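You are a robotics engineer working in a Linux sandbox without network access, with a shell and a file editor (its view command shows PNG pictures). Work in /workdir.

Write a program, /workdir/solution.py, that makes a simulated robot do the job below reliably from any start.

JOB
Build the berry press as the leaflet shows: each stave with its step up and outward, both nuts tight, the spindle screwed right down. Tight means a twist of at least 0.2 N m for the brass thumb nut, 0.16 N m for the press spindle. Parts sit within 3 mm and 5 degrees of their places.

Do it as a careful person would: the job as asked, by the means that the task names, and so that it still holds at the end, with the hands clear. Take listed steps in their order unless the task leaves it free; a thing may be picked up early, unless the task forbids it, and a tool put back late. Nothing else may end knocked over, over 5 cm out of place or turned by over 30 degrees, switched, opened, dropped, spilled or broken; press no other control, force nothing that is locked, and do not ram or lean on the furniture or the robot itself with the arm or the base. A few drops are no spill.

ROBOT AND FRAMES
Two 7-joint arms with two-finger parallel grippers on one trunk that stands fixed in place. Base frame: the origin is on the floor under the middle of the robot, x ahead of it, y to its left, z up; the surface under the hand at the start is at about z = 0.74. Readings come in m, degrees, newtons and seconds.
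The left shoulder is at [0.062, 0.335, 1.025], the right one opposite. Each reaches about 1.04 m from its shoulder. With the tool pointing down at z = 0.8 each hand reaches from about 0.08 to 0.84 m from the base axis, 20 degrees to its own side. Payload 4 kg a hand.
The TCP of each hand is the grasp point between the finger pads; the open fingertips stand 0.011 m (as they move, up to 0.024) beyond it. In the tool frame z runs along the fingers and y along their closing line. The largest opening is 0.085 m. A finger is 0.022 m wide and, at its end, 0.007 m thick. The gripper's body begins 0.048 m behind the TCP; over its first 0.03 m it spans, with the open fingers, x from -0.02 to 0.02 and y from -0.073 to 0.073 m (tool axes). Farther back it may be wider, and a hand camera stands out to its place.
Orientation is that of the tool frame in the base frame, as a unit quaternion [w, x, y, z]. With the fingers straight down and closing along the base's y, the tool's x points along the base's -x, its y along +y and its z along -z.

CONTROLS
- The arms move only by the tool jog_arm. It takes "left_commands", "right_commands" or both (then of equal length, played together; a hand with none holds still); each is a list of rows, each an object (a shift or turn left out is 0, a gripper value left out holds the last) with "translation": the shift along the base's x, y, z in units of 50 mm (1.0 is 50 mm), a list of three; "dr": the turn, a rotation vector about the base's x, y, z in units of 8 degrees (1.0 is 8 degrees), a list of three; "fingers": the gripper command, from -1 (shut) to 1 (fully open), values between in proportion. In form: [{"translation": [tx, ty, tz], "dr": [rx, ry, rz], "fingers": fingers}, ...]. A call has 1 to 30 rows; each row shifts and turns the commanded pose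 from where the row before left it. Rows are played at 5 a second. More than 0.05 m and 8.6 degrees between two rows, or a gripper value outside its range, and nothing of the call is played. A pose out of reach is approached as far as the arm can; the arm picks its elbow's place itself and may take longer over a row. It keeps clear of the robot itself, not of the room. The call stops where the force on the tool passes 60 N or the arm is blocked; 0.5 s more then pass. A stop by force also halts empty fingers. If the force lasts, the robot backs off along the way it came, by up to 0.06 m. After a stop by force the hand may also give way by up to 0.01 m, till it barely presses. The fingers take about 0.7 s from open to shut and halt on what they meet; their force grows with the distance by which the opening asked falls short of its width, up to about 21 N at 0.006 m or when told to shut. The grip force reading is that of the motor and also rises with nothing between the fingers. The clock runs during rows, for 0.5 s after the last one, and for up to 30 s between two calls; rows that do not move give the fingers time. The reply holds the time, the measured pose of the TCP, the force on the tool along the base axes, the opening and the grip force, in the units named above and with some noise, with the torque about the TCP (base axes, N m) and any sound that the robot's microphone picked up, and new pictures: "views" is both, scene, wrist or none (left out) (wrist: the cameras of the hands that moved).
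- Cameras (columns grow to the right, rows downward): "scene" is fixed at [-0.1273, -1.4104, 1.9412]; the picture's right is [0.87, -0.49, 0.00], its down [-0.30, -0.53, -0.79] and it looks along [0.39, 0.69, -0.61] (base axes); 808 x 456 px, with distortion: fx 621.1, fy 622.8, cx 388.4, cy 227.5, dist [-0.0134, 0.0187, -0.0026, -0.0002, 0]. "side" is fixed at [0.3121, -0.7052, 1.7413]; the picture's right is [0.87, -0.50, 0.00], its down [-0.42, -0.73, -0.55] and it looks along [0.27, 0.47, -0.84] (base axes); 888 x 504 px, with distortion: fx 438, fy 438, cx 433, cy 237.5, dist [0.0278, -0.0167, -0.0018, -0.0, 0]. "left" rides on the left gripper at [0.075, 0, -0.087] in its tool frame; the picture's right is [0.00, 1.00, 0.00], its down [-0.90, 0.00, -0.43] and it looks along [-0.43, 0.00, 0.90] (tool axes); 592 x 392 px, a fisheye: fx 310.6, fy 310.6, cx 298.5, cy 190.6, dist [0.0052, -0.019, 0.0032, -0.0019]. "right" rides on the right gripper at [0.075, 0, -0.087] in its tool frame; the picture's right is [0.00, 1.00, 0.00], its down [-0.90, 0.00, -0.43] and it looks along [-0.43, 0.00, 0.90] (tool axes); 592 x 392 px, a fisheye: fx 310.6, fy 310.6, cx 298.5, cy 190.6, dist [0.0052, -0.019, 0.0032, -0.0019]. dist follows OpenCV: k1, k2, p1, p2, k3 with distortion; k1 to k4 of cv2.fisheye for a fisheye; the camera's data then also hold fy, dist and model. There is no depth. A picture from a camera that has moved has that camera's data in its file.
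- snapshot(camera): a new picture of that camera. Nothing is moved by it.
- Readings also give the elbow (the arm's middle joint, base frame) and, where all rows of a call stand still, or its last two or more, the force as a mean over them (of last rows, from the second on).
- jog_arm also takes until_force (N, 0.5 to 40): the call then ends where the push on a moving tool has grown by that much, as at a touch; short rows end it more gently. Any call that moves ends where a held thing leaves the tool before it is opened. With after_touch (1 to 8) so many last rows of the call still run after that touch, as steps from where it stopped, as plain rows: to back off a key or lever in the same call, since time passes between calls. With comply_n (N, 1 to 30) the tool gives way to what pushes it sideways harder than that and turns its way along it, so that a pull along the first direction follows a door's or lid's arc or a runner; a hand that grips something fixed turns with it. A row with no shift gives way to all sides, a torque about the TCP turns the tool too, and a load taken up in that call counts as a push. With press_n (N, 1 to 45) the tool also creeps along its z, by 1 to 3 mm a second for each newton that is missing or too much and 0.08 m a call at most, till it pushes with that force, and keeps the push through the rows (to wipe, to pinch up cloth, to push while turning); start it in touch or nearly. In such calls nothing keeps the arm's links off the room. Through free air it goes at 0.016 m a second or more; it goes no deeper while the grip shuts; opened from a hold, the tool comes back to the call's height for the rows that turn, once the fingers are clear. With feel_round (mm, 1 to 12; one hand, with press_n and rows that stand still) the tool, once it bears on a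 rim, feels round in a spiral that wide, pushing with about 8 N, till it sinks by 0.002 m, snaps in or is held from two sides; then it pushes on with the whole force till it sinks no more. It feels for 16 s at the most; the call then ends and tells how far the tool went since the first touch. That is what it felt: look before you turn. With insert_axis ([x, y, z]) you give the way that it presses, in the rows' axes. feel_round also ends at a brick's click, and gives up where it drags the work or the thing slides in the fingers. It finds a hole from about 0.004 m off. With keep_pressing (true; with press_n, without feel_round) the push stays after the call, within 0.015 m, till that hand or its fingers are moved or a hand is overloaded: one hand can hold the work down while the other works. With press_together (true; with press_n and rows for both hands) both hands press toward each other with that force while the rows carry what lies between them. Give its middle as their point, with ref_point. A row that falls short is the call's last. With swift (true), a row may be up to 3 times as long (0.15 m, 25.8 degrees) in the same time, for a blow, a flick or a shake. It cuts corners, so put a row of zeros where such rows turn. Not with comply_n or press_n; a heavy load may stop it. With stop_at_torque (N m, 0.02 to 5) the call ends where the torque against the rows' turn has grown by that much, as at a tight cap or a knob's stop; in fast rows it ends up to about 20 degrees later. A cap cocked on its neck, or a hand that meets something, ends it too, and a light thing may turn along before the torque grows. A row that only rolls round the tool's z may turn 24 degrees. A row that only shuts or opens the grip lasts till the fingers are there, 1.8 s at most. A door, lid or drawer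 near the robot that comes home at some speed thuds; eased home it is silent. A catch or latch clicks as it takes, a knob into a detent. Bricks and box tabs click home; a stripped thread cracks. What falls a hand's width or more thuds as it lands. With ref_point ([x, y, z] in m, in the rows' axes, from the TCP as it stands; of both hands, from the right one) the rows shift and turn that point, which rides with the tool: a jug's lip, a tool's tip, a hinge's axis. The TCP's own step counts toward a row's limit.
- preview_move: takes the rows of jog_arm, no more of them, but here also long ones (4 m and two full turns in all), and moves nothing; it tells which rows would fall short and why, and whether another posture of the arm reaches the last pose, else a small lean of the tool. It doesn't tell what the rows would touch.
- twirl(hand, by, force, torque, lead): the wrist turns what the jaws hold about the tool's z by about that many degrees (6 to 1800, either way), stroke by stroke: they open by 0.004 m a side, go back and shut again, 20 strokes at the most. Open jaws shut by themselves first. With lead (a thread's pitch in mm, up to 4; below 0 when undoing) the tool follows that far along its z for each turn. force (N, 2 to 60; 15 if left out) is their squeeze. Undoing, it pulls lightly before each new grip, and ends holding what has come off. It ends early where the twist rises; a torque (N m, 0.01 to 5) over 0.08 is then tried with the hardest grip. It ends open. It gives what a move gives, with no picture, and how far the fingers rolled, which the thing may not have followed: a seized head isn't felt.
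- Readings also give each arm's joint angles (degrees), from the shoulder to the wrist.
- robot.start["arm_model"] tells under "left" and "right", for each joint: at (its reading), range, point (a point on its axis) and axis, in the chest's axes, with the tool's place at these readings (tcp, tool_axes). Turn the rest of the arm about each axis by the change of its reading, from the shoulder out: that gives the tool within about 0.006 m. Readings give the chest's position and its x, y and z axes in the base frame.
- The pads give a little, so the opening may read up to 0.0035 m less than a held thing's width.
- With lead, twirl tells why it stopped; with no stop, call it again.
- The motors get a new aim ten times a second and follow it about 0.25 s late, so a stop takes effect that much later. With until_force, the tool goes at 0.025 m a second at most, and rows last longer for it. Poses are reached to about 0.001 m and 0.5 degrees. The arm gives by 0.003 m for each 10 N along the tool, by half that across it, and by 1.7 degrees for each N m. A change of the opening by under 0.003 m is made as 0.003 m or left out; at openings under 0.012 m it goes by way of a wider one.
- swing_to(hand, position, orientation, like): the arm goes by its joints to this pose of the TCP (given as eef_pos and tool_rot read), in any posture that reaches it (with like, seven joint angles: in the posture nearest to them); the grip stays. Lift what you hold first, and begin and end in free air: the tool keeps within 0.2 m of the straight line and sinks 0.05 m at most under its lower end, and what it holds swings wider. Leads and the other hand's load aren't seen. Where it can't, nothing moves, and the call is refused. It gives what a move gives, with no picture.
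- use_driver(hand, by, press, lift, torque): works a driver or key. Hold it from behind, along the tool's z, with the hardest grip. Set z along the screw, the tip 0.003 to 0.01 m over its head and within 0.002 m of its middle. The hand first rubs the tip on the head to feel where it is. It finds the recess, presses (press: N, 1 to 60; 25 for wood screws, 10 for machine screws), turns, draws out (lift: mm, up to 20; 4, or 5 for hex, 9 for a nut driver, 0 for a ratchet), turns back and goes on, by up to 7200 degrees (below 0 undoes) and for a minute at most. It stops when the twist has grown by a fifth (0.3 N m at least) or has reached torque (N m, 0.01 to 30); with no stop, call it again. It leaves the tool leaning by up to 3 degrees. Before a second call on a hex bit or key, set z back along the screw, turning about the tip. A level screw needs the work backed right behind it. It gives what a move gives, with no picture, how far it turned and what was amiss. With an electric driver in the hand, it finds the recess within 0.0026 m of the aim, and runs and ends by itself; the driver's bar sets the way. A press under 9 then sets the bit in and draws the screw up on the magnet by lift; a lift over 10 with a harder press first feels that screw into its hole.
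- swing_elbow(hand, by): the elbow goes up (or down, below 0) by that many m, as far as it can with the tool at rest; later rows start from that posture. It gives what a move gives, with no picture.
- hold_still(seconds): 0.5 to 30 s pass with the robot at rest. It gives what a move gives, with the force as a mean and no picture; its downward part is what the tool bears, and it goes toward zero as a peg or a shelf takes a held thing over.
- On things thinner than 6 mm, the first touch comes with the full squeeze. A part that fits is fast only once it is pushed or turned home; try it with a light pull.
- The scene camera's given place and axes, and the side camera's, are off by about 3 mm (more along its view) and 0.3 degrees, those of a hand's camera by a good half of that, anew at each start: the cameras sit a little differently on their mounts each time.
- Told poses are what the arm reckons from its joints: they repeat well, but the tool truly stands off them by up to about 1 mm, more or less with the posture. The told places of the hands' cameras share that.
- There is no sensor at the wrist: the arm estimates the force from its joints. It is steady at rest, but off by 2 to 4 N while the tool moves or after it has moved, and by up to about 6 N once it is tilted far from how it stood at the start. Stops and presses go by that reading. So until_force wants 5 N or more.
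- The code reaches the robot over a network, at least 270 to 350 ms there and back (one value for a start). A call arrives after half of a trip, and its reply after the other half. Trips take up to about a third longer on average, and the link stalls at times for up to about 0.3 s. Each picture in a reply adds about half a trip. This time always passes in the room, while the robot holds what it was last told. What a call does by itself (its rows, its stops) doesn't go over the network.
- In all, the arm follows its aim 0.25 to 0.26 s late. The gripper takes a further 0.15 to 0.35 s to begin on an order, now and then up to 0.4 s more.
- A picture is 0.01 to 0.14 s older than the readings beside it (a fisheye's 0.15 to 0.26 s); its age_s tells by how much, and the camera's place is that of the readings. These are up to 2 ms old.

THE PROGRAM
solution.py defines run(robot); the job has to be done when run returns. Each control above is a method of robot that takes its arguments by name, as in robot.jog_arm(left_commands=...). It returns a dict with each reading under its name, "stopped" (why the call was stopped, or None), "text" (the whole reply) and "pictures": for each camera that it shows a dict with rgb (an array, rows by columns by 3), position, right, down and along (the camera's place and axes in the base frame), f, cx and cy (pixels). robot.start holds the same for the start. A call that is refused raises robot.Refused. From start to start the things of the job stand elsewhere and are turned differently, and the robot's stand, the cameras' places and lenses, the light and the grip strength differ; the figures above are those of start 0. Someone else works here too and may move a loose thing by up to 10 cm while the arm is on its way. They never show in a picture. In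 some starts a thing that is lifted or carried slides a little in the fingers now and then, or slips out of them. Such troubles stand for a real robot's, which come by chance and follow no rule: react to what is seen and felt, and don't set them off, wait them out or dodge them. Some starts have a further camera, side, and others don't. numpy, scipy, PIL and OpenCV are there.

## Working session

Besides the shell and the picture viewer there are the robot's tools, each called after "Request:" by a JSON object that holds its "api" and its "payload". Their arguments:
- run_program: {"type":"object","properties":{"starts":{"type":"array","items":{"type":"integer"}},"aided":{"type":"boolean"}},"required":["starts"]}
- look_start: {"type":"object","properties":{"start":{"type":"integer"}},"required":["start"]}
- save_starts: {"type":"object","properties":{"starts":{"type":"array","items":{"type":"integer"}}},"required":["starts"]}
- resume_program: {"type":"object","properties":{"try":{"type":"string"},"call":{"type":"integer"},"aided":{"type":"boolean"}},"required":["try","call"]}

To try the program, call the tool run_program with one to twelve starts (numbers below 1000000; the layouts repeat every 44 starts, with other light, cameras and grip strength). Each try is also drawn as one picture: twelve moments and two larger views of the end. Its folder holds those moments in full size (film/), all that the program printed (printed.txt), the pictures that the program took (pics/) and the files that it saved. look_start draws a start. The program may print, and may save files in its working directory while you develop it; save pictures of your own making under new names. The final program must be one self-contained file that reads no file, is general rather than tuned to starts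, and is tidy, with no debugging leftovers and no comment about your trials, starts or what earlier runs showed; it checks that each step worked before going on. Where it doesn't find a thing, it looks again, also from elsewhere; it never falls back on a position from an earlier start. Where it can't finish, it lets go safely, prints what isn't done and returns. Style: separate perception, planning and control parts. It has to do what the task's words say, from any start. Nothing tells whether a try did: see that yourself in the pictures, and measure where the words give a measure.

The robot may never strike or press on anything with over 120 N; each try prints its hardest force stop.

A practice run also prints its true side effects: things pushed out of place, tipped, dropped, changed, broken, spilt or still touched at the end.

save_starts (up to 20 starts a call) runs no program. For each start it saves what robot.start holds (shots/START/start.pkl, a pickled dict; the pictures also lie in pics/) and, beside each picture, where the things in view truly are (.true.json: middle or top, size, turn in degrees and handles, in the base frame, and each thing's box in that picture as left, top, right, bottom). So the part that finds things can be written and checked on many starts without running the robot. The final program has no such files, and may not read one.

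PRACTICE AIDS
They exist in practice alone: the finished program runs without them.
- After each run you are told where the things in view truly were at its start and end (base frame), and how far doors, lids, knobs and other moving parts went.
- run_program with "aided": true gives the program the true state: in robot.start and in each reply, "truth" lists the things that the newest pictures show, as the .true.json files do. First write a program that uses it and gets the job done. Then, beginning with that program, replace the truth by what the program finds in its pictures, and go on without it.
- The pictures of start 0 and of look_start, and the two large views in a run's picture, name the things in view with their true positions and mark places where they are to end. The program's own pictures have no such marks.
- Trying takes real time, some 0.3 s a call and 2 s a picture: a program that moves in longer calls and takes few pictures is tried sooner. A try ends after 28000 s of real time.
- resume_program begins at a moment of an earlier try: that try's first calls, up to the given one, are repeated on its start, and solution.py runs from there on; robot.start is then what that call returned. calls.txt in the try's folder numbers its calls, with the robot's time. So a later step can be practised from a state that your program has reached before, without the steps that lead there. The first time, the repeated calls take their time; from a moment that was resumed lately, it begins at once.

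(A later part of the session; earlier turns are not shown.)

```bash
cd /workdir; cat src/h_job.py
```

```text
# =====================================================================================
# The job
# =====================================================================================

ATTEMPTS = 12
REAR_SLOTS, FRONT_SLOTS = (3, 4, 5, 6, 7), (8, 9, 0, 1, 2)
NUT_SEAT = BASE_TOP + POST_HEIGHT + BEAM_HEIGHT
SPINDLE_SEAT = BASE_TOP + PAN_PLATE + STAMP_HEIGHT
NUT_TORQUE, SPINDLE_TORQUE = 0.33, 0.22
# How far a tall part may have slid in the fingers unseen.
SLIDE = 0.022


class Job(Worker):
    """The leaflet's steps. Each can be taken again after a mishap."""

    def steps(self):
        return [("finding the parts", self.find_parts),
                ("placing the base", self.place_base),
                ("the pan", self.fit_pan),
                ("checking the cameras", self.check_cameras),
                *((f"the stave in slot {slot + 1}", functools.partial(self.fit_stave, slot)) for slot in REAR_SLOTS + FRONT_SLOTS),
                ("the hoop", self.fit_hoop),
                ("centring the pan", functools.partial(self.centre, "pan", BASE_TOP)),
                ("the stamp", self.fit_stamp),
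                ("centring the stamp", functools.partial(self.centre, "stamp", BASE_TOP + PAN_PLATE)),
                *((f"post {k + 1}", functools.partial(self.fit_post, rod)) for k, rod in enumerate(RODS)),
                ("the beam", self.fit_beam),
                *((f"{verb} nut {k + 1}", functools.partial(step, rod)) for k, rod in enumerate(RODS)
                  for verb, step in (("starting", self.start_nut), ("tightening", self.tighten_nut))),
                ("starting the spindle", self.start_spindle),
                ("screwing the spindle down", self.screw_spindle)]

    def persist(self, step):
        """Takes a step; after a mishap it sorts things out and tries again."""
        self.tried_grips = []
        for attempt in range(ATTEMPTS):
            try:
                if attempt:
                    self.clear_hands()
                    self.survey()
                return step()
            except Trouble as trouble:
                print(f"Trouble: {trouble}.")
        raise Trouble(f"it failed {ATTEMPTS} times")

    # ---- What the steps share

    def nearest(self, names):
        """Of these parts, the one whose fitting was begun, or else the loose one that is nearest to a shoulder."""
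        if self.scene.handled in set(names) - self.scene.fitted:
            return self.scene.handled
        loose = [name for name in names if name in self.scene.things and name not in self.scene.fitted]
        if not loose:
            raise Trouble(f"no loose {kind_of(names[0])} has been found")
        return min(loose, key=lambda name: min(gap(self.scene[name].pose, frame(place)) for place in SHOULDER.values()))

    def obtain(self, name, reference, place, rise, turn=0.0):
        """Gets a part into the hand that can bring it to `place`, which is given in the frame of
        the thing `reference`. Gives that hand, and the place turned so that it suits the grip."""
        places = turns_of(place, kind_of(name))
        for _ in range(6):
            points = self.scene.obstacles(name)
            goals = [self.scene[reference].pose @ place for place in places]

            def placing(side, grip):
                return choose_goal(side, grip, goals, rise, points, turn=turn)

            side, grip = choose_grip(self.scene[name], fitting_grips(kind_of(name)), points,
                                     lambda s, g: placing(s, g)[1], self.tried_grips)
            if side is not None:
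                hand, index = self.use(side), placing(side, grip)[0]
                if kind_of(name) != "stave":
                    self.measure(reference, self.look_round(hand, self.sighting_point(reference, goals[index])))
                self.take(hand, name, grip)
                return hand, places[index]
            self.set_aside(name)
        raise Trouble(f"no hand can bring the {name} to its place")

    def sighting_point(self, reference, goal):
        height = {"base": ROD_TOP - 0.05, "pan": PAN_PLATE, "beam": BEAM_HEIGHT}[reference]
        return np.array([*goal[:2, 3], self.scene[reference].pose[2, 3] + height])

    def line_up(self, hand, reference, place, height):
        """Looks from this height over a place at the load and at what it goes on. Gives the load's goal."""
        goal = self.scene[reference].pose @ place
        self.travel(hand, raised(hand.pose_for(goal), height))
        view = hand.look()
        self.measure_load(hand, [view])
        fit = locate(self.scene[reference], [view], [*self.scene.others(reference), hand.carried])
        if fit.count >= 30 and (fit.support < 0.25 or gap(fit.pose, self.scene[reference].pose) > 0.01):
            raise Trouble(f"the {reference} is not seen where it was")
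        return goal

    def insert(self, name, reference, place, entry, slack=0.003):
        """Fits a part that has to find its way in at the height `entry` over its place. Gives the hand."""
        hand, place = self.obtain(name, reference, place, entry + 0.016)
        goal = self.seat(hand, lambda: self.line_up(hand, reference, place, entry + 0.016), entry, max(entry - 0.008, entry / 2))
        self.bottom_out(hand, goal, slack)
        self.leave(hand, goal)
        return hand

    def leave(self, hand, goal):
        """Lets go of a part in its place and checks that it stays there."""
        name = hand.load_name
        self.let_go(hand, goal, HOVER)
        if presence(self.scene[name], [hand.look()], self.scene.others(name)) < 0.25:
            raise Trouble(f"the {name} did not stay in its place")
        self.scene.fitted.add(name)

    def drop_in(self, hand, goal, spots):
        """Lets a part slide down the last of the way by itself. Looks from two sides whether it has,
        and rubs on the highest of these spots on it if it has not."""
        name, height = hand.load_name, hand.carried.pose[2, 3] - goal[2, 3]
        self.let_go(hand, goal, HOVER)
        for _ in range(4):
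            views = self.look_round(hand, apply(goal, spots).mean(axis=0))
            fit = locate_hanging(self.scene[name], views, self.scene.others(name), height)
            if not fit.good(0.35):
                raise Trouble(f"the {name} did not stay in its place")
            tops = apply(fit.pose, spots)
            over = tops[:, 2] - apply(goal, spots)[:, 2]
            if over.mean() < 0.005:
                self.scene.fitted.add(name)
                return
            self.rub_on(hand, tops[over.argmax()])
        self.scene[name].pose = fit.pose
        raise Trouble(f"the {name} does not go all the way down")

    # ---- The steps

    def find_parts(self):
        if not self.surveys:
            for hand in self.hands.values():
                self.swing_clear(hand)
            self.survey()
        missing = [name for name in ("base", "leaflet", *LOOSE) if name not in self.scene.things and name != "block"]
        if missing and self.surveys < 3:
            raise Trouble(f"not seen: {', '.join(missing)}")
        near, far = sorted(SHOULDER, key=lambda side: gap(frame(SHOULDER[side]), self.scene["pan"].pose))
        self.calibrate(self.use(near))
        with contextlib.suppress(Trouble):
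            self.calibrate(self.use(far))
        rack = self.scene["rack"]
        fit = locate_rack(rack, self.look_about(apply(rack.pose, (0, 0, STAVE_STEP))))
        if not fit.good(0.35):
            raise Trouble("the rack is not seen where it was")
        self.scene.put("rack", fit.pose)

    def place_base(self):
        """Brings the base to where both hands can reach all of the press."""
        base = self.scene["base"]
        self.measure("base", self.look_round(self.use("left"), apply(base.pose, (0, 0, 0.1)), 0.3))
        site, names = choose_site(self.scene)
        if site is not base.pose:
            kept_clear = np.vstack([base.at(blend(base.pose, site, share)).surface() for share in (0.5, 1)])
            for name in names:
                self.set_aside(name, kept_clear)
            self.carry_base(site)

    def fit_pan(self):
        self.insert("pan", "base", ON_BASE, PIN_HEIGHT)

    def check_cameras(self):
        for side in SHOULDER:
            self.calibrate(self.use(side))

    def fit_stave(self, slot):
        hand, place = self.obtain(self.nearest(STAVES), "pan", PAN_SLOTS[slot], 0.1)
        pan = self.scene["pan"]

        def line_up():
            goal = pan.pose @ place
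            lookout = raised(hand.pose_for(goal), STAVE_LENGTH + 0.012)
            self.travel(hand, shifted(lookout, (place_of(pan.pose) - place_of(goal) + 0.02 * lookout[:3, 0]) * (1, 1, 0)))
            view = hand.look()
            self.measure_load(hand, [view])
            if abs(apply(hand.load.pose, (TAB_MIDDLE, 0, STAVE_STEP))[1]) > 0.0027:
                hand.load.pose = hand.load.pose @ frame(yaw=180)
                raise Trouble("the stave is the wrong way round in the fingers")
            self.measure("pan", [view])
            goal = pan.pose @ place
            hand.move(raised(hand.pose_for(goal), STAVE_LENGTH + 0.008), raised(hand.pose_for(goal), 0.03), pace=STEADY)
            return goal

        goal = self.seat(hand, line_up, PAN_PLATE - SLOT_FLOOR, 0.012)
        self.bottom_out(hand, goal, 0.008)
        self.leave(hand, goal)

    def fit_hoop(self):
        """The inner finger stops on the staves' tops; from there the hoop slides down onto their steps."""
        lift = 0.014
        hand, place = self.obtain("hoop", "pan", frame((0, 0, SLOT_FLOOR + STAVE_STEP + lift)), 0.03)
        goal = self.seat(hand, lambda: self.line_up(hand, "pan", place, 0.03), STAVE_LENGTH - STAVE_STEP - lift, 0.002)
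        self.drop_in(hand, raised(goal, -lift), ring(HOOP_RADIUS + 0.005, HOOP_HEIGHT, 10))

    def fit_stamp(self):
        self.insert("stamp", "pan", frame((0, 0, PAN_PLATE)), SLOT_FLOOR + STAVE_LENGTH - PAN_PLATE, SLIDE)

    def centre(self, name, height):
        """The pan has play between its pins, and the stamp in the basket. Slides one of them to the base's middle."""
        for allowed in (0.001, 0.0012, 0.0015, 0.002, 0.003):
            part, base = self.scene[name], self.scene["base"]
            side, grip = choose_grip(part, sliding_grips(name), self.scene.obstacles(name), lambda s, g: 0, self.tried_grips)
            hand = self.use(side or "left")
            views = self.look_round(hand, apply(base.pose, (0, 0, 0.1)), 0.23)
            self.measure("base", views)
            self.measure(name, views)
            goal = frame(apply(base.pose, height * UP), yaw_of((base if name == "pan" else part).pose))
            if np.linalg.norm((apply(goal, ring(SLOT_RADIUS, 0, 10)) - apply(part.pose, ring(SLOT_RADIUS, 0, 10)))[:, :2], axis=1).max() < allowed:
                return
            if side is not None:
                self.slide(hand, name, grip, goal)
        raise Trouble(f"the {name} is off the middle of the base")

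    def fit_post(self, rod):
        self.insert(self.nearest(POSTS), "base", ON_BASE @ rod, ROD_TOP - BASE_TOP, SLIDE)

    def fit_beam(self):
        """The beam tips in the fingers where a rod misses its hole; that end is then tried round about."""
        entry = ROD_TOP - BASE_TOP - POST_HEIGHT
        hand, place = self.obtain("beam", "base", ON_BASE @ frame((0, 0, POST_HEIGHT), 90), entry + 0.016)
        goal = self.line_up(hand, "base", place, entry + 0.016)
        tries = np.zeros(2, int)
        while tries.max() < len(SEARCH):
            ends = apply(goal, BEAM_HOLES) + 0.0012 * SEARCH[tries]
            hover = raised(hand.pose_for(frame(ends.mean(axis=0), bearing(ends[1] - ends[0]))), entry + 0.003)
            hand.move(raised(hover, 0.003), hover, pace=0.01)
            hand.settle(hover, place_of(hand.load.pose), 0.0006, ROD_Y)
            self.measure_load(hand, [hand.look()])
            before = hand.load.pose
            hand.touch(-0.009 * UP)
            stopped = hand.carried.pose[2, 3] - goal[2, 3] > entry - 0.004
            self.measure_load(hand, [hand.look()])
            risen = apply(hand.carried.pose, BEAM_HOLES)[:, 2] - apply(hand.pose @ before, BEAM_HOLES)[:, 2]
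            caught = risen - risen[::-1] > 0.0045
            if not (stopped or caught.any()):
                hand.touch(-0.007 * UP)
                return self.drop_in(hand, goal, 0.7 * BEAM_HOLES + BEAM_HEIGHT * UP)
            tries += caught if caught.any() else 1
            hand.move(raised(hand.aim, 0.016), pace=SLOW)
        raise Trouble("the beam does not go onto the rods")

    def measure_on_thread(self, hand, name):
        """Corrects the height and turn of a nut or the spindle. Gives its height over the table."""
        thing = self.scene[name]
        fit = locate_on_axis(thing, [hand.look()])
        if not fit.good(0.3):
            raise Trouble(f"the {name} is not seen on its thread")
        thing.pose = frame((*thing.pose[:2, 3], fit.pose[2, 3]), yaw_of(fit.pose))
        return thing.pose[2, 3] - TABLE_Z

    def start_nut(self, rod):
        """Slips a nut over a rod's end, down to where its thread begins."""
        entry = ROD_TOP - THREAD_TOP
        name = self.nearest(NUTS)
        hand, place = self.obtain(name, "base", rod @ frame((0, 0, THREAD_TOP)), entry + 0.03)
        goal = self.seat(hand, lambda: self.line_up(hand, "base", place, entry + 0.025), entry, entry / 2, 0.0007)
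        self.bottom_out(hand, goal)
        self.let_go(hand, goal, 0)
        self.measure_on_thread(hand, name)
        self.scene.fitted.add(name)

    def tighten_nut(self, rod):
        axis = self.scene["base"].pose @ rod
        name = min((nut for nut in NUTS if nut in self.scene.fitted), key=lambda nut: gap(self.scene[nut].pose, axis))
        nut = self.scene[name]
        hand = self.use(min(SHOULDER, key=lambda side: gap(self.hands[side].aim, axis) + 0.1 * gap(frame(SHOULDER[side]), axis)))
        grip = Grip((0, 0, 0.003), 0, azimuth(hand.side, place_of(axis)), 0, 0.026, 0.012)
        hand.set_opening(grip.opening)
        self.travel(hand, raised(frame(place_of(nut.pose)) @ grip.pose, 0.03))
        for _ in range(16):
            height = self.measure_on_thread(hand, name)
            pose = frame(place_of(nut.pose)) @ grip.pose
            hand.move(pose, pace=0.01)
            hand.settle(pose)
            tight = hand.twirl(360 * max(1.0, min(2.5, (height - NUT_SEAT) / NUT_PITCH)), NUT_PITCH, NUT_TORQUE)
            if tight and self.measure_on_thread(hand, name) < NUT_SEAT + 0.004:
                hand.move(raised(hand.aim, HOVER), pace=STEADY)
                return
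        raise Trouble(f"the {name} does not get tight")

    def start_spindle(self):
        """Sets the spindle into the bush and turns it till a light pull shows that the thread has caught."""
        turn = -24
        hand, place = self.obtain("spindle", "beam", frame((0, 0, BEAM_HEIGHT)), 0.03, turn)
        goal = self.line_up(hand, "beam", place, 0.03)
        helper = self.partner(hand)
        helper.set_opening(MAX_OPENING)
        side_view = choose_side_view(helper.side, place_of(goal) + 0.02 * UP, yaw_of(goal), helper.body,
                                     self.surroundings(helper), [gripper(hand.pose_for(goal), hand.opening)])
        if side_view is not None:
            self.travel(helper, side_view)

        def looks():
            return [hand.look(), *([helper.look()] if side_view is not None else [])]

        for offset in SEARCH[:10]:
            hand.move(raised(hand.pose_for(goal), 0.008), pace=0.01)
            self.measure_load(hand, looks())
            hover = raised(hand.pose_for(shifted(goal, 0.0013 * offset)), 0.003)
            hand.move(hover, pace=SLOW)
            hand.settle(hover, place_of(hand.load.pose), 0.0003)
            hand.touch(-0.012 * UP)
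            axis = frame(place_of(hand.carried.pose))
            hand.follow([axis @ frame(yaw=turn * share) @ inverse(axis) @ hand.aim for share in (0.25, 0.5, 0.75, 1)])
            low = hand.pose
            hand.go(raised(hand.aim, 0.007), pace=CREEP)
            hand.rest()
            held_back = hand.pose[2, 3] - low[2, 3] < 0.005
            if not held_back:
                self.measure_load(hand, looks())
            if held_back or hand.carried.pose[2, 3] < goal[2, 3] + 0.001:
                hand.go(raised(hand.aim, -0.007), pace=SLOW, until_force=15)
                self.let_go(hand, frame(place_of(goal) - 0.0015 * UP, yaw_of(hand.carried.pose)), HOVER)
                self.scene.fitted.add("spindle")
                return
        raise Trouble("the spindle's thread does not catch")

    def screw_spindle(self):
        """Turns the spindle by the ends of its bar, half a turn at a time and gently for the last of the way."""
        spindle = self.scene["spindle"]
        hand = self.use(min(SHOULDER, key=lambda side: gap(frame(SHOULDER[side]), spindle.pose)))
        grip = Grip((0, 0, BAR_Z), 0.009, 0, 0, BAR_LENGTH, 0.015)
        middle = azimuth(hand.side, place_of(spindle.pose))

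        def wound_back():
            return frame(place_of(spindle.pose), middle + 20 + wrap(yaw_of(spindle.pose) - middle - 20, 180)) @ grip.pose

        self.adjust(hand, grip.opening)
        self.travel(hand, raised(wound_back(), 0.035))
        for _ in range(30):
            way = self.measure_on_thread(hand, "spindle") - SPINDLE_SEAT
            hand.move(wound_back(), pace=0.01)
            hand.settle(wound_back(), tolerance=0.0006)
            hand.set_opening(0)
            if not hand.spans(BAR_LENGTH):
                hand.set_opening(grip.opening)
                raise Trouble("the fingers did not get hold of the spindle's bar")
            start, stroke = hand.pose, wrap(yaw_of(hand.aim) - middle) + 90
            brisk = np.clip(360 * (way - 0.002) / SPINDLE_PITCH, 0, stroke)
            stopped = (hand.roll(brisk, 20, SPINDLE_PITCH, stop_at_torque=0.45)
                       or hand.roll(stroke - brisk, 2, SPINDLE_PITCH, stop_at_torque=SPINDLE_TORQUE))
            twist = 0.0
            if stopped:
                hand.roll(4, 1)
                twist = hand.twist()
            rolled = (yaw_of(start) - yaw_of(hand.pose) + 20) % 360 - 20
            spindle.pose = spindle.pose @ frame((0, 0, -SPINDLE_PITCH * rolled / 360), -rolled)
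            hand.set_opening(grip.opening)
            if stopped and twist - hand.twist() > 0.25 and self.measure_on_thread(hand, "spindle") < SPINDLE_SEAT + 0.002:
                hand.move(raised(hand.aim, 0.04), pace=STEADY)
                return
        raise Trouble("the spindle does not get tight")


def run(robot):
    job = Job(robot)
    steps_left = job.steps()
    try:
        while steps_left:
            job.persist(steps_left[0][1])
            steps_left.pop(0)
        print("The press is built.")
    except Trouble as trouble:
        print(f"Giving up, as {trouble}. Not done: {', '.join(title for title, _ in steps_left)}.")
    for _ in range(3):
        with contextlib.suppress(Trouble):
            return job.clear_hands()
```

```bash
cd /workdir; cat src/g_skills.py
```

```text
PARK = {"left": tool_pose((0.24, 0.5, 1.08), 45), "right": tool_pose((0.24, -0.5, 1.08), -45)}
HOVER = 0.05
SEARCH = np.vstack([[(0, 0, 0)] * 2, ring(1, 0, 4), ring(1.5, 0, 4, 45), ring(2.2, 0, 8)])


class Worker:
    """The two hands' skills: getting about, looking, taking, seating and letting go."""

    def __init__(self, robot):
        self.link = Link(robot)
        self.hands = {side: Hand(self.link, side) for side in SHOULDER}
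        self.scene = Scene()
        self.surveys, self.tried_grips = 0, []

    # ---- Getting about

    def partner(self, hand):
        return self.hands["left" if hand.side == "right" else "right"]

    def surroundings(self, hand):
        other = self.partner(hand)
        return np.vstack([self.scene.obstacles(), other.body.at(other.pose).surface(0.012)])

    def travel(self, hand, target):
        hand.move(*(load_route if hand.load else route)(hand.side, hand.aim, target, hand.body, self.surroundings(hand)))

    def adjust(self, hand, opening):
        """Opens or shuts the empty fingers, higher up if they would meet something here."""
        swept = joined(*(gripper(np.eye(4), width) for width in np.linspace(hand.opening, opening, 5)))
        points = self.surroundings(hand)
        rise = next((z for z in steps(0, 0.2, 0.02) if clearance(swept, raised(hand.aim, z), points) > 0.004), 0)
        if rise:
            self.travel(hand, eased(hand.side, raised(hand.aim, rise)))
        hand.set_opening(opening)

    def park(self, hand):
        if gap(hand.aim, PARK[hand.side]) > 0.02:
            self.travel(hand, PARK[hand.side])
        if np.abs(wrap(np.subtract(hand.reading("joint angles"), easy_joints(hand.side, hand.aim)))).max() > 50:
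            hand.swing(PARK[hand.side])

    def use(self, side):
        """This hand, with the other one out of its way."""
        hand = self.hands[side]
        self.park(self.partner(hand))
        return hand

    def swing_clear(self, hand):
        """Parks a hand without a planned way: straight up, then by its joints."""
        hand.aim = hand.pose
        hand.go(within_reach(hand.side, raised(hand.aim, max(0.0, PARK[hand.side][2, 3] - hand.aim[2, 3]))), pace=STEADY)
        hand.swing(PARK[hand.side])

    def withdraw(self, hand):
        """Lifts a hand out of wherever it was stopped, and puts away what it still holds."""
        points = self.scene.obstacles()
        hand.aim = hand.pose
        rise = next((z for z in steps(0, 0.24, 0.02) if clearance(hand.body, raised(hand.aim, z), points) > 0.025), 0.1)
        stuck = hand.touch(rise * UP, 14, SLOW)
        hand.aim = hand.pose
        if hand.empty:
            hand.load = None
        if hand.load and stuck:
            self.let_go(hand, draw=HOVER)
        elif hand.load:
            self.put_away(hand)
        try:
            self.park(hand)
        except Trouble:
            self.swing_clear(hand)

    def clear_hands(self):
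        """Leaves both hands empty and parked."""
        for hand in sorted(self.hands.values(), key=lambda hand: hand.load is not None):
            self.withdraw(hand)

    # ---- Looking

    def survey(self):
        """Looks over the whole table with both hands, each time from other places."""
        views = []
        for side in SHOULDER:
            hand = self.use(side)
            hand.set_opening(MAX_OPENING)
            for pose in lookouts(side, self.surveys):
                if clearance(hand.body, pose, self.scene.obstacles()) > 0.021:
                    self.travel(hand, pose)
                    views.append(hand.look())
        self.surveys += 1
        self.scene.update(Survey(views))
        for name in LOOSE:
            if self.surveys > 1 and name not in self.scene.things and kind_of(name) in COLOURS:
                self.track_down(name, views)

    def track_down(self, name, views):
        """Searches for a part that has fallen, with close views of where it seems to be or else of the press."""
        looked = []
        while True:
            found = Hunt(views, kind_of(name), self.scene.others(name), self.scene.table).find() if views else self.scene[name]
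            self.scene.things.pop(name, None)
            if found is not None:
                self.scene.things[name] = found
            point = apply(self.scene["base"].pose, (0, 0, 0.05)) if found is None else middle_of(found)
            if len(looked) == 3 or any(np.linalg.norm(point - other) < 0.05 for other in looked):
                return
            looked.append(point)
            views = views + self.look_about(point)

    def look_about(self, point):
        """Close views of a point from both sides and from beyond."""
        hand = self.use(min(SHOULDER, key=lambda side: gap(frame(SHOULDER[side]), frame(point))))
        views = []
        for offset in ((0, 0.11, 0), (0.08, 0, 0), (0, -0.11, 0)):
            with contextlib.suppress(NoWay):
                views += self.look_round(hand, apply(frame(point, azimuth(hand.side, point)), offset), 0.22, (0,))
        return views

    def look_round(self, hand, point, distance=0.25, turns=(-45, 45)):
        """Views of a point with the empty hand turned these ways."""
        self.adjust(hand, MAX_OPENING)
        views = []
        for turn in turns:
            self.travel(hand, choose_viewpoint(hand.side, point, turn, distance, hand.body, self.surroundings(hand)))
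            views.append(hand.look())
        return views

    def calibrate(self, hand):
        """Finds how the hand's camera sits on its mount, from the holes of the empty pan."""
        pan = self.scene["pan"]
        views = self.look_round(hand, apply(pan.pose, (0, 0, PAN_PLATE)), turns=(-85, 0, 85))
        hand.mount, pan.pose = calibrate_mount(views, pan, self.scene.others("pan"))

    def measure(self, name, views):
        """Corrects a thing's pose in the scene from close views."""
        held = [hand.carried for hand in self.hands.values() if hand.load]
        fit = locate(self.scene[name], views, self.scene.others(name) + held)
        if not fit.good(0.4):
            raise Trouble(f"the {name} is not seen where it was")
        self.scene.put(name, fit.pose)

    def measure_load(self, hand, views):
        """Corrects how the load sits in the fingers; the first view is the hand's own."""
        if hand.empty:
            raise Trouble(f"the {hand.load_name} has slipped out of the fingers")
        tool = views[0].tool
        fit = locate_held(hand.load.at(tool @ hand.load.pose), views, self.scene.others())
        if fit.count >= 12 and fit.support < 0.25:
            raise Trouble(f"the {hand.load_name} is not seen in the fingers")
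        if fit.good(0.4):
            hand.load.pose = inverse(tool) @ fit.pose

    # ---- Taking and letting go

    def reach_for(self, hand, name, grip, look=True):
        """Brings the open fingers round a thing, as a rule after a close look at it."""
        thing = self.scene[name]
        self.adjust(hand, grip.opening)
        self.travel(hand, within_reach(hand.side, backed(thing.pose @ grip.pose, HOVER)))
        if look:
            self.measure(name, [hand.look()])
        pose = thing.pose @ grip.pose
        near = backed(pose, 0.022)
        hand.move(near)
        hand.settle(near)
        if hand.touch(0.022 * pose[:3, 2], 10, SLOW) and (place_of(pose) - place_of(hand.pose)) @ pose[:3, 2] > 0.003:
            hand.move(backed(hand.aim, HOVER), pace=STEADY)
            raise Trouble(f"the fingers met something on the way to the {name}")

    def close_on(self, hand, name, grip):
        hand.set_opening(0)
        if not hand.spans(grip.width):
            hand.set_opening(grip.opening)
            hand.move(backed(hand.aim, HOVER), pace=STEADY)
            raise Trouble(f"the fingers did not get hold of the {name}")
        thing, self.scene.handled = self.scene.things.pop(name), name
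        miss = inverse(hand.pose) @ thing.pose @ grip.pose
        held = frame((miss[0, 3], 0, miss[2, 3])) @ inverse(grip.pose)
        hand.load, hand.load_name, hand.grip = thing.at(held), name, grip

    def take(self, hand, name, grip):
        """Grips a thing, lifts it and sees how it sits in the fingers."""
        in_rack = name in self.scene.riders("rack")
        self.tried_grips.append((hand.side, self.scene[name].pose @ grip.pose))
        self.reach_for(hand, name, grip)
        self.close_on(hand, name, grip)
        hand.move(raised(hand.aim, 0.03), pace=0.01)
        if not in_rack:
            self.measure_load(hand, [hand.look()])

    def let_go(self, hand, pose=None, draw=0.035):
        """Opens and draws back. The scene gets the load at `pose`, else where the hand had it."""
        thing = hand.carried if pose is None else hand.load.at(pose)
        self.scene.things[hand.load_name], hand.load = thing, None
        hand.set_opening(hand.grip.loose)
        if draw:
            hand.move(backed(hand.aim, draw), pace=0.01)

    def set_down(self, hand, spot):
        """Puts the load on the table at this pose."""
        self.travel(hand, raised(hand.pose_for(spot), 0.035))
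        self.measure_load(hand, [hand.look()])
        hand.move(raised(hand.pose_for(spot), 0.015), pace=STEADY)
        hand.touch(-0.025 * UP, pace=SLOW)
        self.let_go(hand, spot, HOVER)

    def set_aside(self, name, kept_clear=np.zeros((0, 3))):
        """Moves a part to a handy, free place on the table, and stands it up if it lies."""
        for _ in range(3):
            plan = plan_move(self.scene[name], self.scene.obstacles(name), kept_clear, self.scene.table, self.tried_grips)
            if plan:
                break
            self.drag_clear(name)
        else:
            raise Trouble(f"no hand can move the {name}")
        side, grip, spot = plan
        hand, usual = self.use(side), tilt_of(REST_POSES[kind_of(name)][0])
        upset = any(abs(tilt_of(pose) - usual) > 5 for pose in (self.scene[name].pose, spot))
        self.take(hand, name, grip)
        self.set_down(hand, spot)
        if upset:
            self.track_down(name, [])
        else:
            self.scene.handled = None

    def drag_clear(self, name):
        """Draws a part that cannot be gripped where it lies toward more room, with the shut fingers pressed on it."""
        side, pose, shift = plan_drag(self.scene[name], self.scene.obstacles(name), self.scene.table)
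        hand = self.use(side)
        self.adjust(hand, 0)
        self.travel(hand, backed(pose, 0.03))
        if hand.touch(0.045 * pose[:3, 2], 6, SLOW):
            hand.go(shifted(hand.aim, shift), pace=0.004, press_n=6)
            self.scene.put(name, shifted(self.scene[name].pose, shift))
        hand.move(backed(hand.aim, HOVER), pace=0.01)
        self.scene.handled = name
        self.track_down(name, [])

    def slide(self, hand, name, grip, goal):
        """Grips a part and slides it the little way to its goal."""
        self.reach_for(hand, name, grip, look=False)
        hand.set_opening(0)
        if hand.spans(grip.width):
            target = raised(goal @ grip.pose, hand.pose[2, 3] - (goal @ grip.pose)[2, 3])
            hand.go(goal @ inverse(self.scene[name].pose) @ hand.aim, pace=CREEP)
            hand.settle(target, place_of(inverse(grip.pose)), span=SLOT_RADIUS * (name == "pan"))
            self.scene.put(name, goal)
        hand.set_opening(grip.opening)
        hand.move(backed(hand.aim, HOVER), pace=0.01)

    def put_away(self, hand):
        """Sets the load down on a free place by feel, however it may sit in the fingers by now."""
        spot = plan_put_away(hand.side, hand.load, hand.grip, self.scene.obstacles(), self.scene.table)
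        self.travel(hand, within_reach(hand.side, raised(hand.pose_for(spot), 0.12)))
        with contextlib.suppress(Trouble):
            self.measure_load(hand, [hand.look()])
        hand.go(raised(hand.pose_for(spot), 0.06), pace=SLOW, until_force=8)
        hand.touch(-0.07 * UP, pace=SLOW)
        self.let_go(hand, spot, HOVER)

    def seat(self, hand, line_up, entry, enough, step=0.001):
        """Lowers the load into a close fit, trying round about where it catches.

        `line_up()` looks and gives the load's goal. It can first catch at the height `entry`
        over that goal, and is taken to be in once it is less than `enough` over it.
        """
        for attempt, offset in enumerate(SEARCH):
            if attempt in (0, 1, 6, 10):
                goal = line_up()
            hover = raised(hand.pose_for(shifted(goal, offset * step)), entry + 0.003)
            hand.move(raised(hover, 0.003), hover, pace=0.01)
            hand.settle(hover, place_of(hand.load.pose))
            hand.touch(-(entry + 0.003 - enough + 0.004) * UP)
            if hand.carried.pose[2, 3] - goal[2, 3] < enough:
                return goal
            hand.move(raised(hand.aim, hover[2, 3] + 0.003 - hand.aim[2, 3]), pace=SLOW)
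        raise Trouble(f"the {hand.load_name} does not go into its place")

    def bottom_out(self, hand, goal, slack=0.003):
        """Lowers the seated load till it rests, which has to be within `slack` of its goal."""
        for push in range(8):
            before = hand.carried.pose[2, 3] - goal[2, 3]
            hand.touch(-(before + 0.006) * UP, min(8 + 2.5 * push, 14), CREEP if push else SLOW)
            over = hand.carried.pose[2, 3] - goal[2, 3]
            if over < 0.003 or (push >= 2 and before - over < 0.001):
                break
        if over > slack:
            self.measure_load(hand, [hand.look()])
        if hand.carried.pose[2, 3] - goal[2, 3] > slack:
            raise Trouble(f"the {hand.load_name} does not go all the way down")

    def rub_on(self, hand, point):
        """Presses lightly on a point with the shut fingers and moves them in small circles."""
        self.adjust(hand, 0)
        above = backed(tool_pose(point, azimuth(hand.side, point)), fingertip(0) + 0.025)
        self.travel(hand, above)
        if hand.touch(-0.03 * UP, 10, SLOW):
            hand.follow([shifted(hand.aim, offset) for offset in (*ring(0.002, 0, 8), *ring(0.003, 0, 8), (0, 0, 0))], press_n=7)
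        hand.move(above, pace=STEADY)

    # ---- Both hands together

    def carry(self, grips, poses, **options):
        """Both hands take the base through these poses. Gives the reason if they stopped early."""
        for first in range(0, len(poses), MAX_ROWS):
            plans = {side: rows_along(self.hands[side].aim, [pose @ grip for pose in poses[first:first + MAX_ROWS]])
                     for side, grip in grips.items()}
            stopped = self.link.call("jog_arm", **{f"{side}_commands": plans[side][0] for side in plans}, **options)["stopped"]
            for side, hand in self.hands.items():
                hand.aim = hand.pose if stopped else plans[side][1]
            if stopped:
                return stopped
        return None

    def set_both(self, opening):
        self.link.call("jog_arm", **{f"{side}_commands": [finger_row(opening)] for side in SHOULDER})

    def carry_base(self, site):
        """Lifts the base by its two rods and sets it down at the site."""
        base = self.scene["base"]
        grips = plan_carry(base, site, self.scene.obstacles("base"))
        self.use("left")
        for side, grip in grips.items():
            self.reach_for(self.hands[side], "base", grip, look=side == "left")
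        start = base.pose
        holds = {side: inverse(start) @ hand.aim for side, hand in self.hands.items()}
        count = max(2, math.ceil(gap(start, site) / 0.008), math.ceil(abs(wrap(yaw_of(site) - yaw_of(start))) / 3))
        way = ([raised(start, z) for z in steps(0, CARRY_HEIGHT, 0.006)]
               + [raised(blend(start, site, share), CARRY_HEIGHT) for share in np.linspace(0, 1, count + 1)]
               + [raised(site, z) for z in steps(0.012, CARRY_HEIGHT, 0.006)[::-1]])
        self.set_both(0)
        stopped = "did not get hold of its rods"
        if all(hand.spans(0.008) for hand in self.hands.values()):
            stopped = self.carry(holds, way)
            now = self.hands["left"].aim @ inverse(holds["left"])
            self.carry(holds, [raised(now, -z) for z in steps(0, now[2, 3] - TABLE_Z + 0.003, 0.002)], until_force=10)
        now = self.hands["left"].pose @ inverse(holds["left"])
        self.scene.put("base", frame((*now[:2, 3], TABLE_Z), yaw_of(now)))
        self.set_both(grips["left"].opening)
        for hand in self.hands.values():
            hand.move(backed(hand.aim, 0.06), pace=STEADY)
        self.clear_hands()
        if stopped:
            raise Trouble(f"the hands with the base {stopped}")
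```

```bash
cd /workdir; cat src/b_shapes.py; ls -t /tmp/*.py | head -5; cat $(ls -t /tmp/*.py | head -1)
```

```text
# Each part's origin lies in the middle of its underside. The x axis points to the base's two
# close pins, along the pan's spout, to the side of a stave that has the step, and along the beam.
TABLE_Z = 0.74
BASE_TOP, PIN_HEIGHT = 0.028, 0.012
ROD_Y, THREAD_TOP, ROD_TOP = 0.1, 0.181, 0.192
PAN_RADIUS, PAN_WALL, PAN_HEIGHT, PAN_PLATE = 0.066, 0.004, 0.03, 0.022
SLOT_RADIUS, SLOT_FLOOR = 0.044, 0.004
STAVE_STEP, STAVE_LENGTH, TAB_MIDDLE = 0.075, 0.095, -0.0025
HOOP_RADIUS, HOOP_WALL, HOOP_HEIGHT = 0.0505, 0.004, 0.016
STAMP_HEIGHT = 0.097
POST_HEIGHT = 0.124
BEAM_HEIGHT = 0.022
NUT_HEIGHT, NUT_COLLAR = 0.015, 0.005
BLOCK_HEIGHT = 0.036
SHAFT_LENGTH, BAR_Z, BAR_LENGTH, SPINDLE_LENGTH = 0.06, 0.0695, 0.055, 0.079

PINS = [(0.0706, -0.0135), (0.0706, 0.0135), (-0.051, -0.051), (-0.051, 0.051)]
PAN_HOLES = np.vstack([ring(r, PAN_PLATE, n, 90) for r, n in ((0.0084, 6), (0.0175, 12), (0.0266, 18))])
PAN_SLOTS = [frame(yaw=36 * k) @ frame((SLOT_RADIUS, 0, SLOT_FLOOR)) for k in range(10)]
RACK_SLOTS = [frame((x, y, 0.005)) for x in (0.026, -0.026) for y in (-0.084, -0.042, 0, 0.042, 0.084)]
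ALONG_X = turned((0, 90, 0))
ALONG_Y = turned((-90, 0, 0))

SHAPES = {
    "base": [Box((-0.08, 0.08), (-0.125, 0.125), (0.004, BASE_TOP - 0.0035), "wood")]
    + [Tube(0.004, (BASE_TOP, ROD_TOP - 0.001), "steel", pose=frame((0, y, 0))) for y in (-ROD_Y, ROD_Y)]
    + [Tube(0.004, (BASE_TOP, BASE_TOP + PIN_HEIGHT), pose=frame((x, y, 0))) for x, y in PINS]
    + [Box((-0.0765, 0.0765), (-0.1215, 0.1215), (0.02, BASE_TOP))],
    "pan": [Tube(PAN_RADIUS, (0, PAN_HEIGHT), "enamel", bore=PAN_RADIUS - PAN_WALL),
            Tube(0.053, (0, PAN_PLATE)), Tube(PAN_RADIUS - PAN_WALL, (0, 0.003)),
            Tube(0.0055, (PAN_RADIUS, 0.098), "white", pose=frame((0, 0, 0.012)) @ ALONG_X)],
    "stave": [Box((-0.006, 0.006), (-0.01, 0.01), (0, STAVE_STEP), "pale"),
              Box((-0.006, 0.001), (-0.01, 0.01), (STAVE_STEP, STAVE_LENGTH - 0.003), "pale"),
              Box((-0.006, -0.002), (-0.01, 0.01), (STAVE_LENGTH - 0.003, STAVE_LENGTH), "pale")],
    "hoop": [Tube(HOOP_RADIUS, (0, HOOP_HEIGHT), "green", bore=HOOP_RADIUS - HOOP_WALL)],
    "stamp": [Tube(0.036, (0, 0.012), "wood"), Tube(0.014, (0.012, STAMP_HEIGHT), "wood")],
    "post": [Tube(0.015, (0, POST_HEIGHT), "wood", bore=0.005)],
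    "beam": [Box((-0.12, 0.12), (-0.0168, 0.0168), (0, BEAM_HEIGHT), "green")],
    "nut": [Tube(0.013, (NUT_COLLAR, NUT_HEIGHT), "brass"), Tube(0.008, (0, NUT_COLLAR), "collar")],
    "spindle": [Tube(0.006, (0, SHAFT_LENGTH), "steel"), Tube(0.0095, (SHAFT_LENGTH, SPINDLE_LENGTH), "steel"),
                Tube(0.0068, (-BAR_LENGTH / 2, BAR_LENGTH / 2), "black", pose=frame((0, 0, BAR_Z)) @ ALONG_Y)],
    "rack": [Box((-0.047, 0.047), (-0.106, 0.106), (0, 0.022), "dark")],
    "block": [Box((-0.0315, 0.0315), (-0.0315, 0.0315), (0, BLOCK_HEIGHT), "dark")],
    "leaflet": [Box((0, 0.3), (-0.21, 0.21), (-0.003, 0), "white", pose=turned((0, -60.5, 0))),
                Box((0.15, 0.152), (-0.21, 0.21), (0, 0.26)), Box((0, 0.18), (-0.21, 0.21), (0, 0.002))],
}


def middle_of(thing):
    points = thing.at(np.eye(4)).surface()
    return apply(thing.pose, (points.min(axis=0) + points.max(axis=0)) / 2)


def at_rest(kind, tilt, roll=0):
    """A part rolled about its z axis, tipped toward x and set on something level with its middle over the origin."""
    thing = Thing(kind, turned((0, tilt, 0)) @ frame(yaw=roll))
    return shifted(thing.pose, -np.array([*middle_of(thing)[:2], thing.surface()[:, 2].min()]))


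# How each kind can rest on something level; the usual way comes first.
REST_POSES = {kind: [np.eye(4)] for kind in SHAPES}
REST_POSES["stave"] += [at_rest("stave", 90, roll) for roll in (0, 90, 180, 270)]
REST_POSES["post"] += [at_rest("post", 90)]
REST_POSES["stamp"] += [at_rest("stamp", 104.5), at_rest("stamp", 180)]
REST_POSES["beam"] += [at_rest("beam", 90), at_rest("beam", 90, 90), at_rest("beam", 180)]
REST_POSES["nut"] += [at_rest("nut", 45), at_rest("nut", 90), at_rest("nut", 180)]
REST_POSES["spindle"] = [frame((-0.04, 0, 0.006)) @ turned((0, 86.7, 0))]

STAVE_FACES = [Box((0.001, 0.006), (-0.01, 0.01), (STAVE_STEP, STAVE_STEP + 0.0001), "ledge"),
               Box((0.006, 0.0061), (-0.01, 0.01), (0, STAVE_STEP), "front"),
               Box((-0.0061, -0.006), (-0.01, 0.01), (0, STAVE_LENGTH), "back")]
BUSH = Tube(0.012, (BEAM_HEIGHT, BEAM_HEIGHT + 0.0001), "brass", bore=0.0063)
STAMP_CAP = Tube(0.014, (STAMP_HEIGHT - 0.0001, STAMP_HEIGHT), "brass")
NUT_FACES = [Tube(0.0123, (NUT_HEIGHT - 0.0001, NUT_HEIGHT), "top", bore=0.005),
             Tube(0.0123, (NUT_COLLAR, NUT_COLLAR + 0.0001), "underside"), Tube(0.0077, (0, 0.0001), "end", bore=0.0045)]
TELLTALES = {"stave": STAVE_FACES, "beam": [BUSH], "nut": NUT_FACES}
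BEAM_HOLES = np.array([(-ROD_Y, 0, 0), (ROD_Y, 0, 0)])
RODS = [frame((0, y, 0)) for y in (ROD_Y, -ROD_Y)]
ON_BASE = frame((0, 0, BASE_TOP))
NUT_PITCH, SPINDLE_PITCH = 0.00125, 0.005
MAX_OPENING = 0.085


def with_telltales(thing):
    """A part with the marks that tell which way round it is."""
    return Thing(thing.kind, thing.pose, SHAPES[thing.kind] + TELLTALES.get(thing.kind, []))


def filled_rack(pose, marks=()):
    return joined(Thing("rack", pose), *(Thing("stave", pose @ slot, [*SHAPES["stave"], *marks]) for slot in RACK_SLOTS))


def turns_of(pose, kind):
    """The poses in which a part looks and works just as at `pose`."""
    yaws = {"pan": (0,), "stave": (0,), "beam": (0, 180)}.get(kind, range(0, 360, 30))
    return [pose @ frame(yaw=yaw) for yaw in yaws]


def fingertip(opening):
    """How far the fingertips stand beyond the TCP; they swing forward as they shut."""
    return math.sqrt(0.0575 ** 2 - (opening / 2 - 0.0057) ** 2) - 0.033


def gripper(pose, opening):
    return Thing("gripper", pose, gripper_solids(round(opening, 3)))


@functools.lru_cache(maxsize=None)
def gripper_solids(opening):
    """The hand in its tool frame; the first nine solids are those that its camera sees."""
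    def link(start, end, half_width):
        dy, dz = end[0] - start[0], end[1] - start[1]
        place = frame((0, *start)) @ turned((-math.degrees(math.atan2(dy, dz)), 0, 0))
        return Box((-half_width, half_width), (-0.006, 0.006), (-0.005, math.hypot(dy, dz) + 0.005), pose=place)

    tip, pad = fingertip(opening), opening / 2
    crank = 0.8 * (1 - opening / MAX_OPENING)
    knuckle = (0.0306 + 0.0315 * math.cos(crank) + 0.0041 * math.sin(crank),
               -0.0835 + 0.0315 * math.sin(crank) - 0.0041 * math.cos(crank))
    solids = []
    for s in (-1, 1):
        solids += [Box((-0.011, 0.011), (s * pad, s * (pad + 0.0075)), (tip - 0.04, tip)),
                   link((s * 0.0132, -0.0775), (s * (pad + 0.0075), tip - 0.0445), 0.0195),
                   link((s * (pad + 0.0075), tip - 0.0445), (s * (pad + 0.0255), tip - 0.051), 0.0135),
                   link((s * knuckle[0], knuckle[1]), (s * (pad + 0.0255), tip - 0.051), 0.0145)]
    solids += [Box((-0.02, 0.02), (-0.04, 0.04), (-0.1, -0.066)),
               Tube(0.0385, (-0.145, -0.095)),
               Box((-0.058, -0.03), (-0.018, 0.018), (-0.118, -0.08)),
               Box((0.062, 0.098), (-0.016, 0.016), (-0.115, -0.081)),
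               Box((0.03, 0.077), (-0.046, 0.046), (-0.162, -0.14)),
               Tube(0.047, (-0.35, -0.145))]
    return solids
/tmp/e1.py
/tmp/ed1.py
/tmp/opt.py
/tmp/t1.py
/tmp/core_old.py
from vu import *
import re
def hv(d,a,b): return [lv(f) for f in sorted(glob.glob(d+'/v*.pkl'),key=lambda f:int(os.path.basename(f)[1:].split('_')[0])) if a<int(os.path.basename(f)[1:].split('_')[0])<=b]
ims=[];labels=[]
for d in sorted(glob.glob('runs/06[3-6]_start*')):
    for m in re.finditer(r'\[(\d+)\] hunt beam (3|13) \[(\S+) (\S+) (\S+) y(\S+) t(\S+)\]',open(d+'/log.txt').read()):
        n=int(m.group(1)); vs=hv(d,n-12,n)[-3:]; O=[t for t in vs[-1].things if t.kind!='beam']
        x,y,z,yaw,tilt=[float(a) for a in m.groups()[2:]]
        if tilt in (0,180): T=frame((x,y,z),yaw)@turned((tilt,0,0))
        elif abs(z-.86)<.003 and tilt==90:
            c=[frame((x,y,z),a)@turned((0,90,0)) for a in range(0,360,5)]
            T=max(c,key=lambda T:-np.linalg.norm(apply(T,(0,0,.011))-np.array([float(a) for a in re.search(r'mid \[(.*?)\]',m.string[m.end():]).group(1).split()])))
            T=fit_outline(Thing('beam',T),vs,ON_TABLE,O,None,NEAR,frame(place_of(T))).pose
        else: continue
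        b=Thing('beam',T); mid=frame((0,0,.011)); out=[]
        for P in (T,T@mid@turned((180,0,0))@inverse(mid)):
            f=fit_outline(Thing('beam',P,[Tube(.012,(BEAM_HEIGHT,BEAM_HEIGHT+.0001),'brass')]),vs,(.002,.002,0,0,0,0),O+[b.at(P)],None,(4,3,2)); out.append('%.2f/%d'%(f.support,f.count))
        print(len(ims),d[5:],n,tilt,out); ims.append(draw(vs[1],[],2,(middle_of(b),40,32)))
show(ims,8)
```

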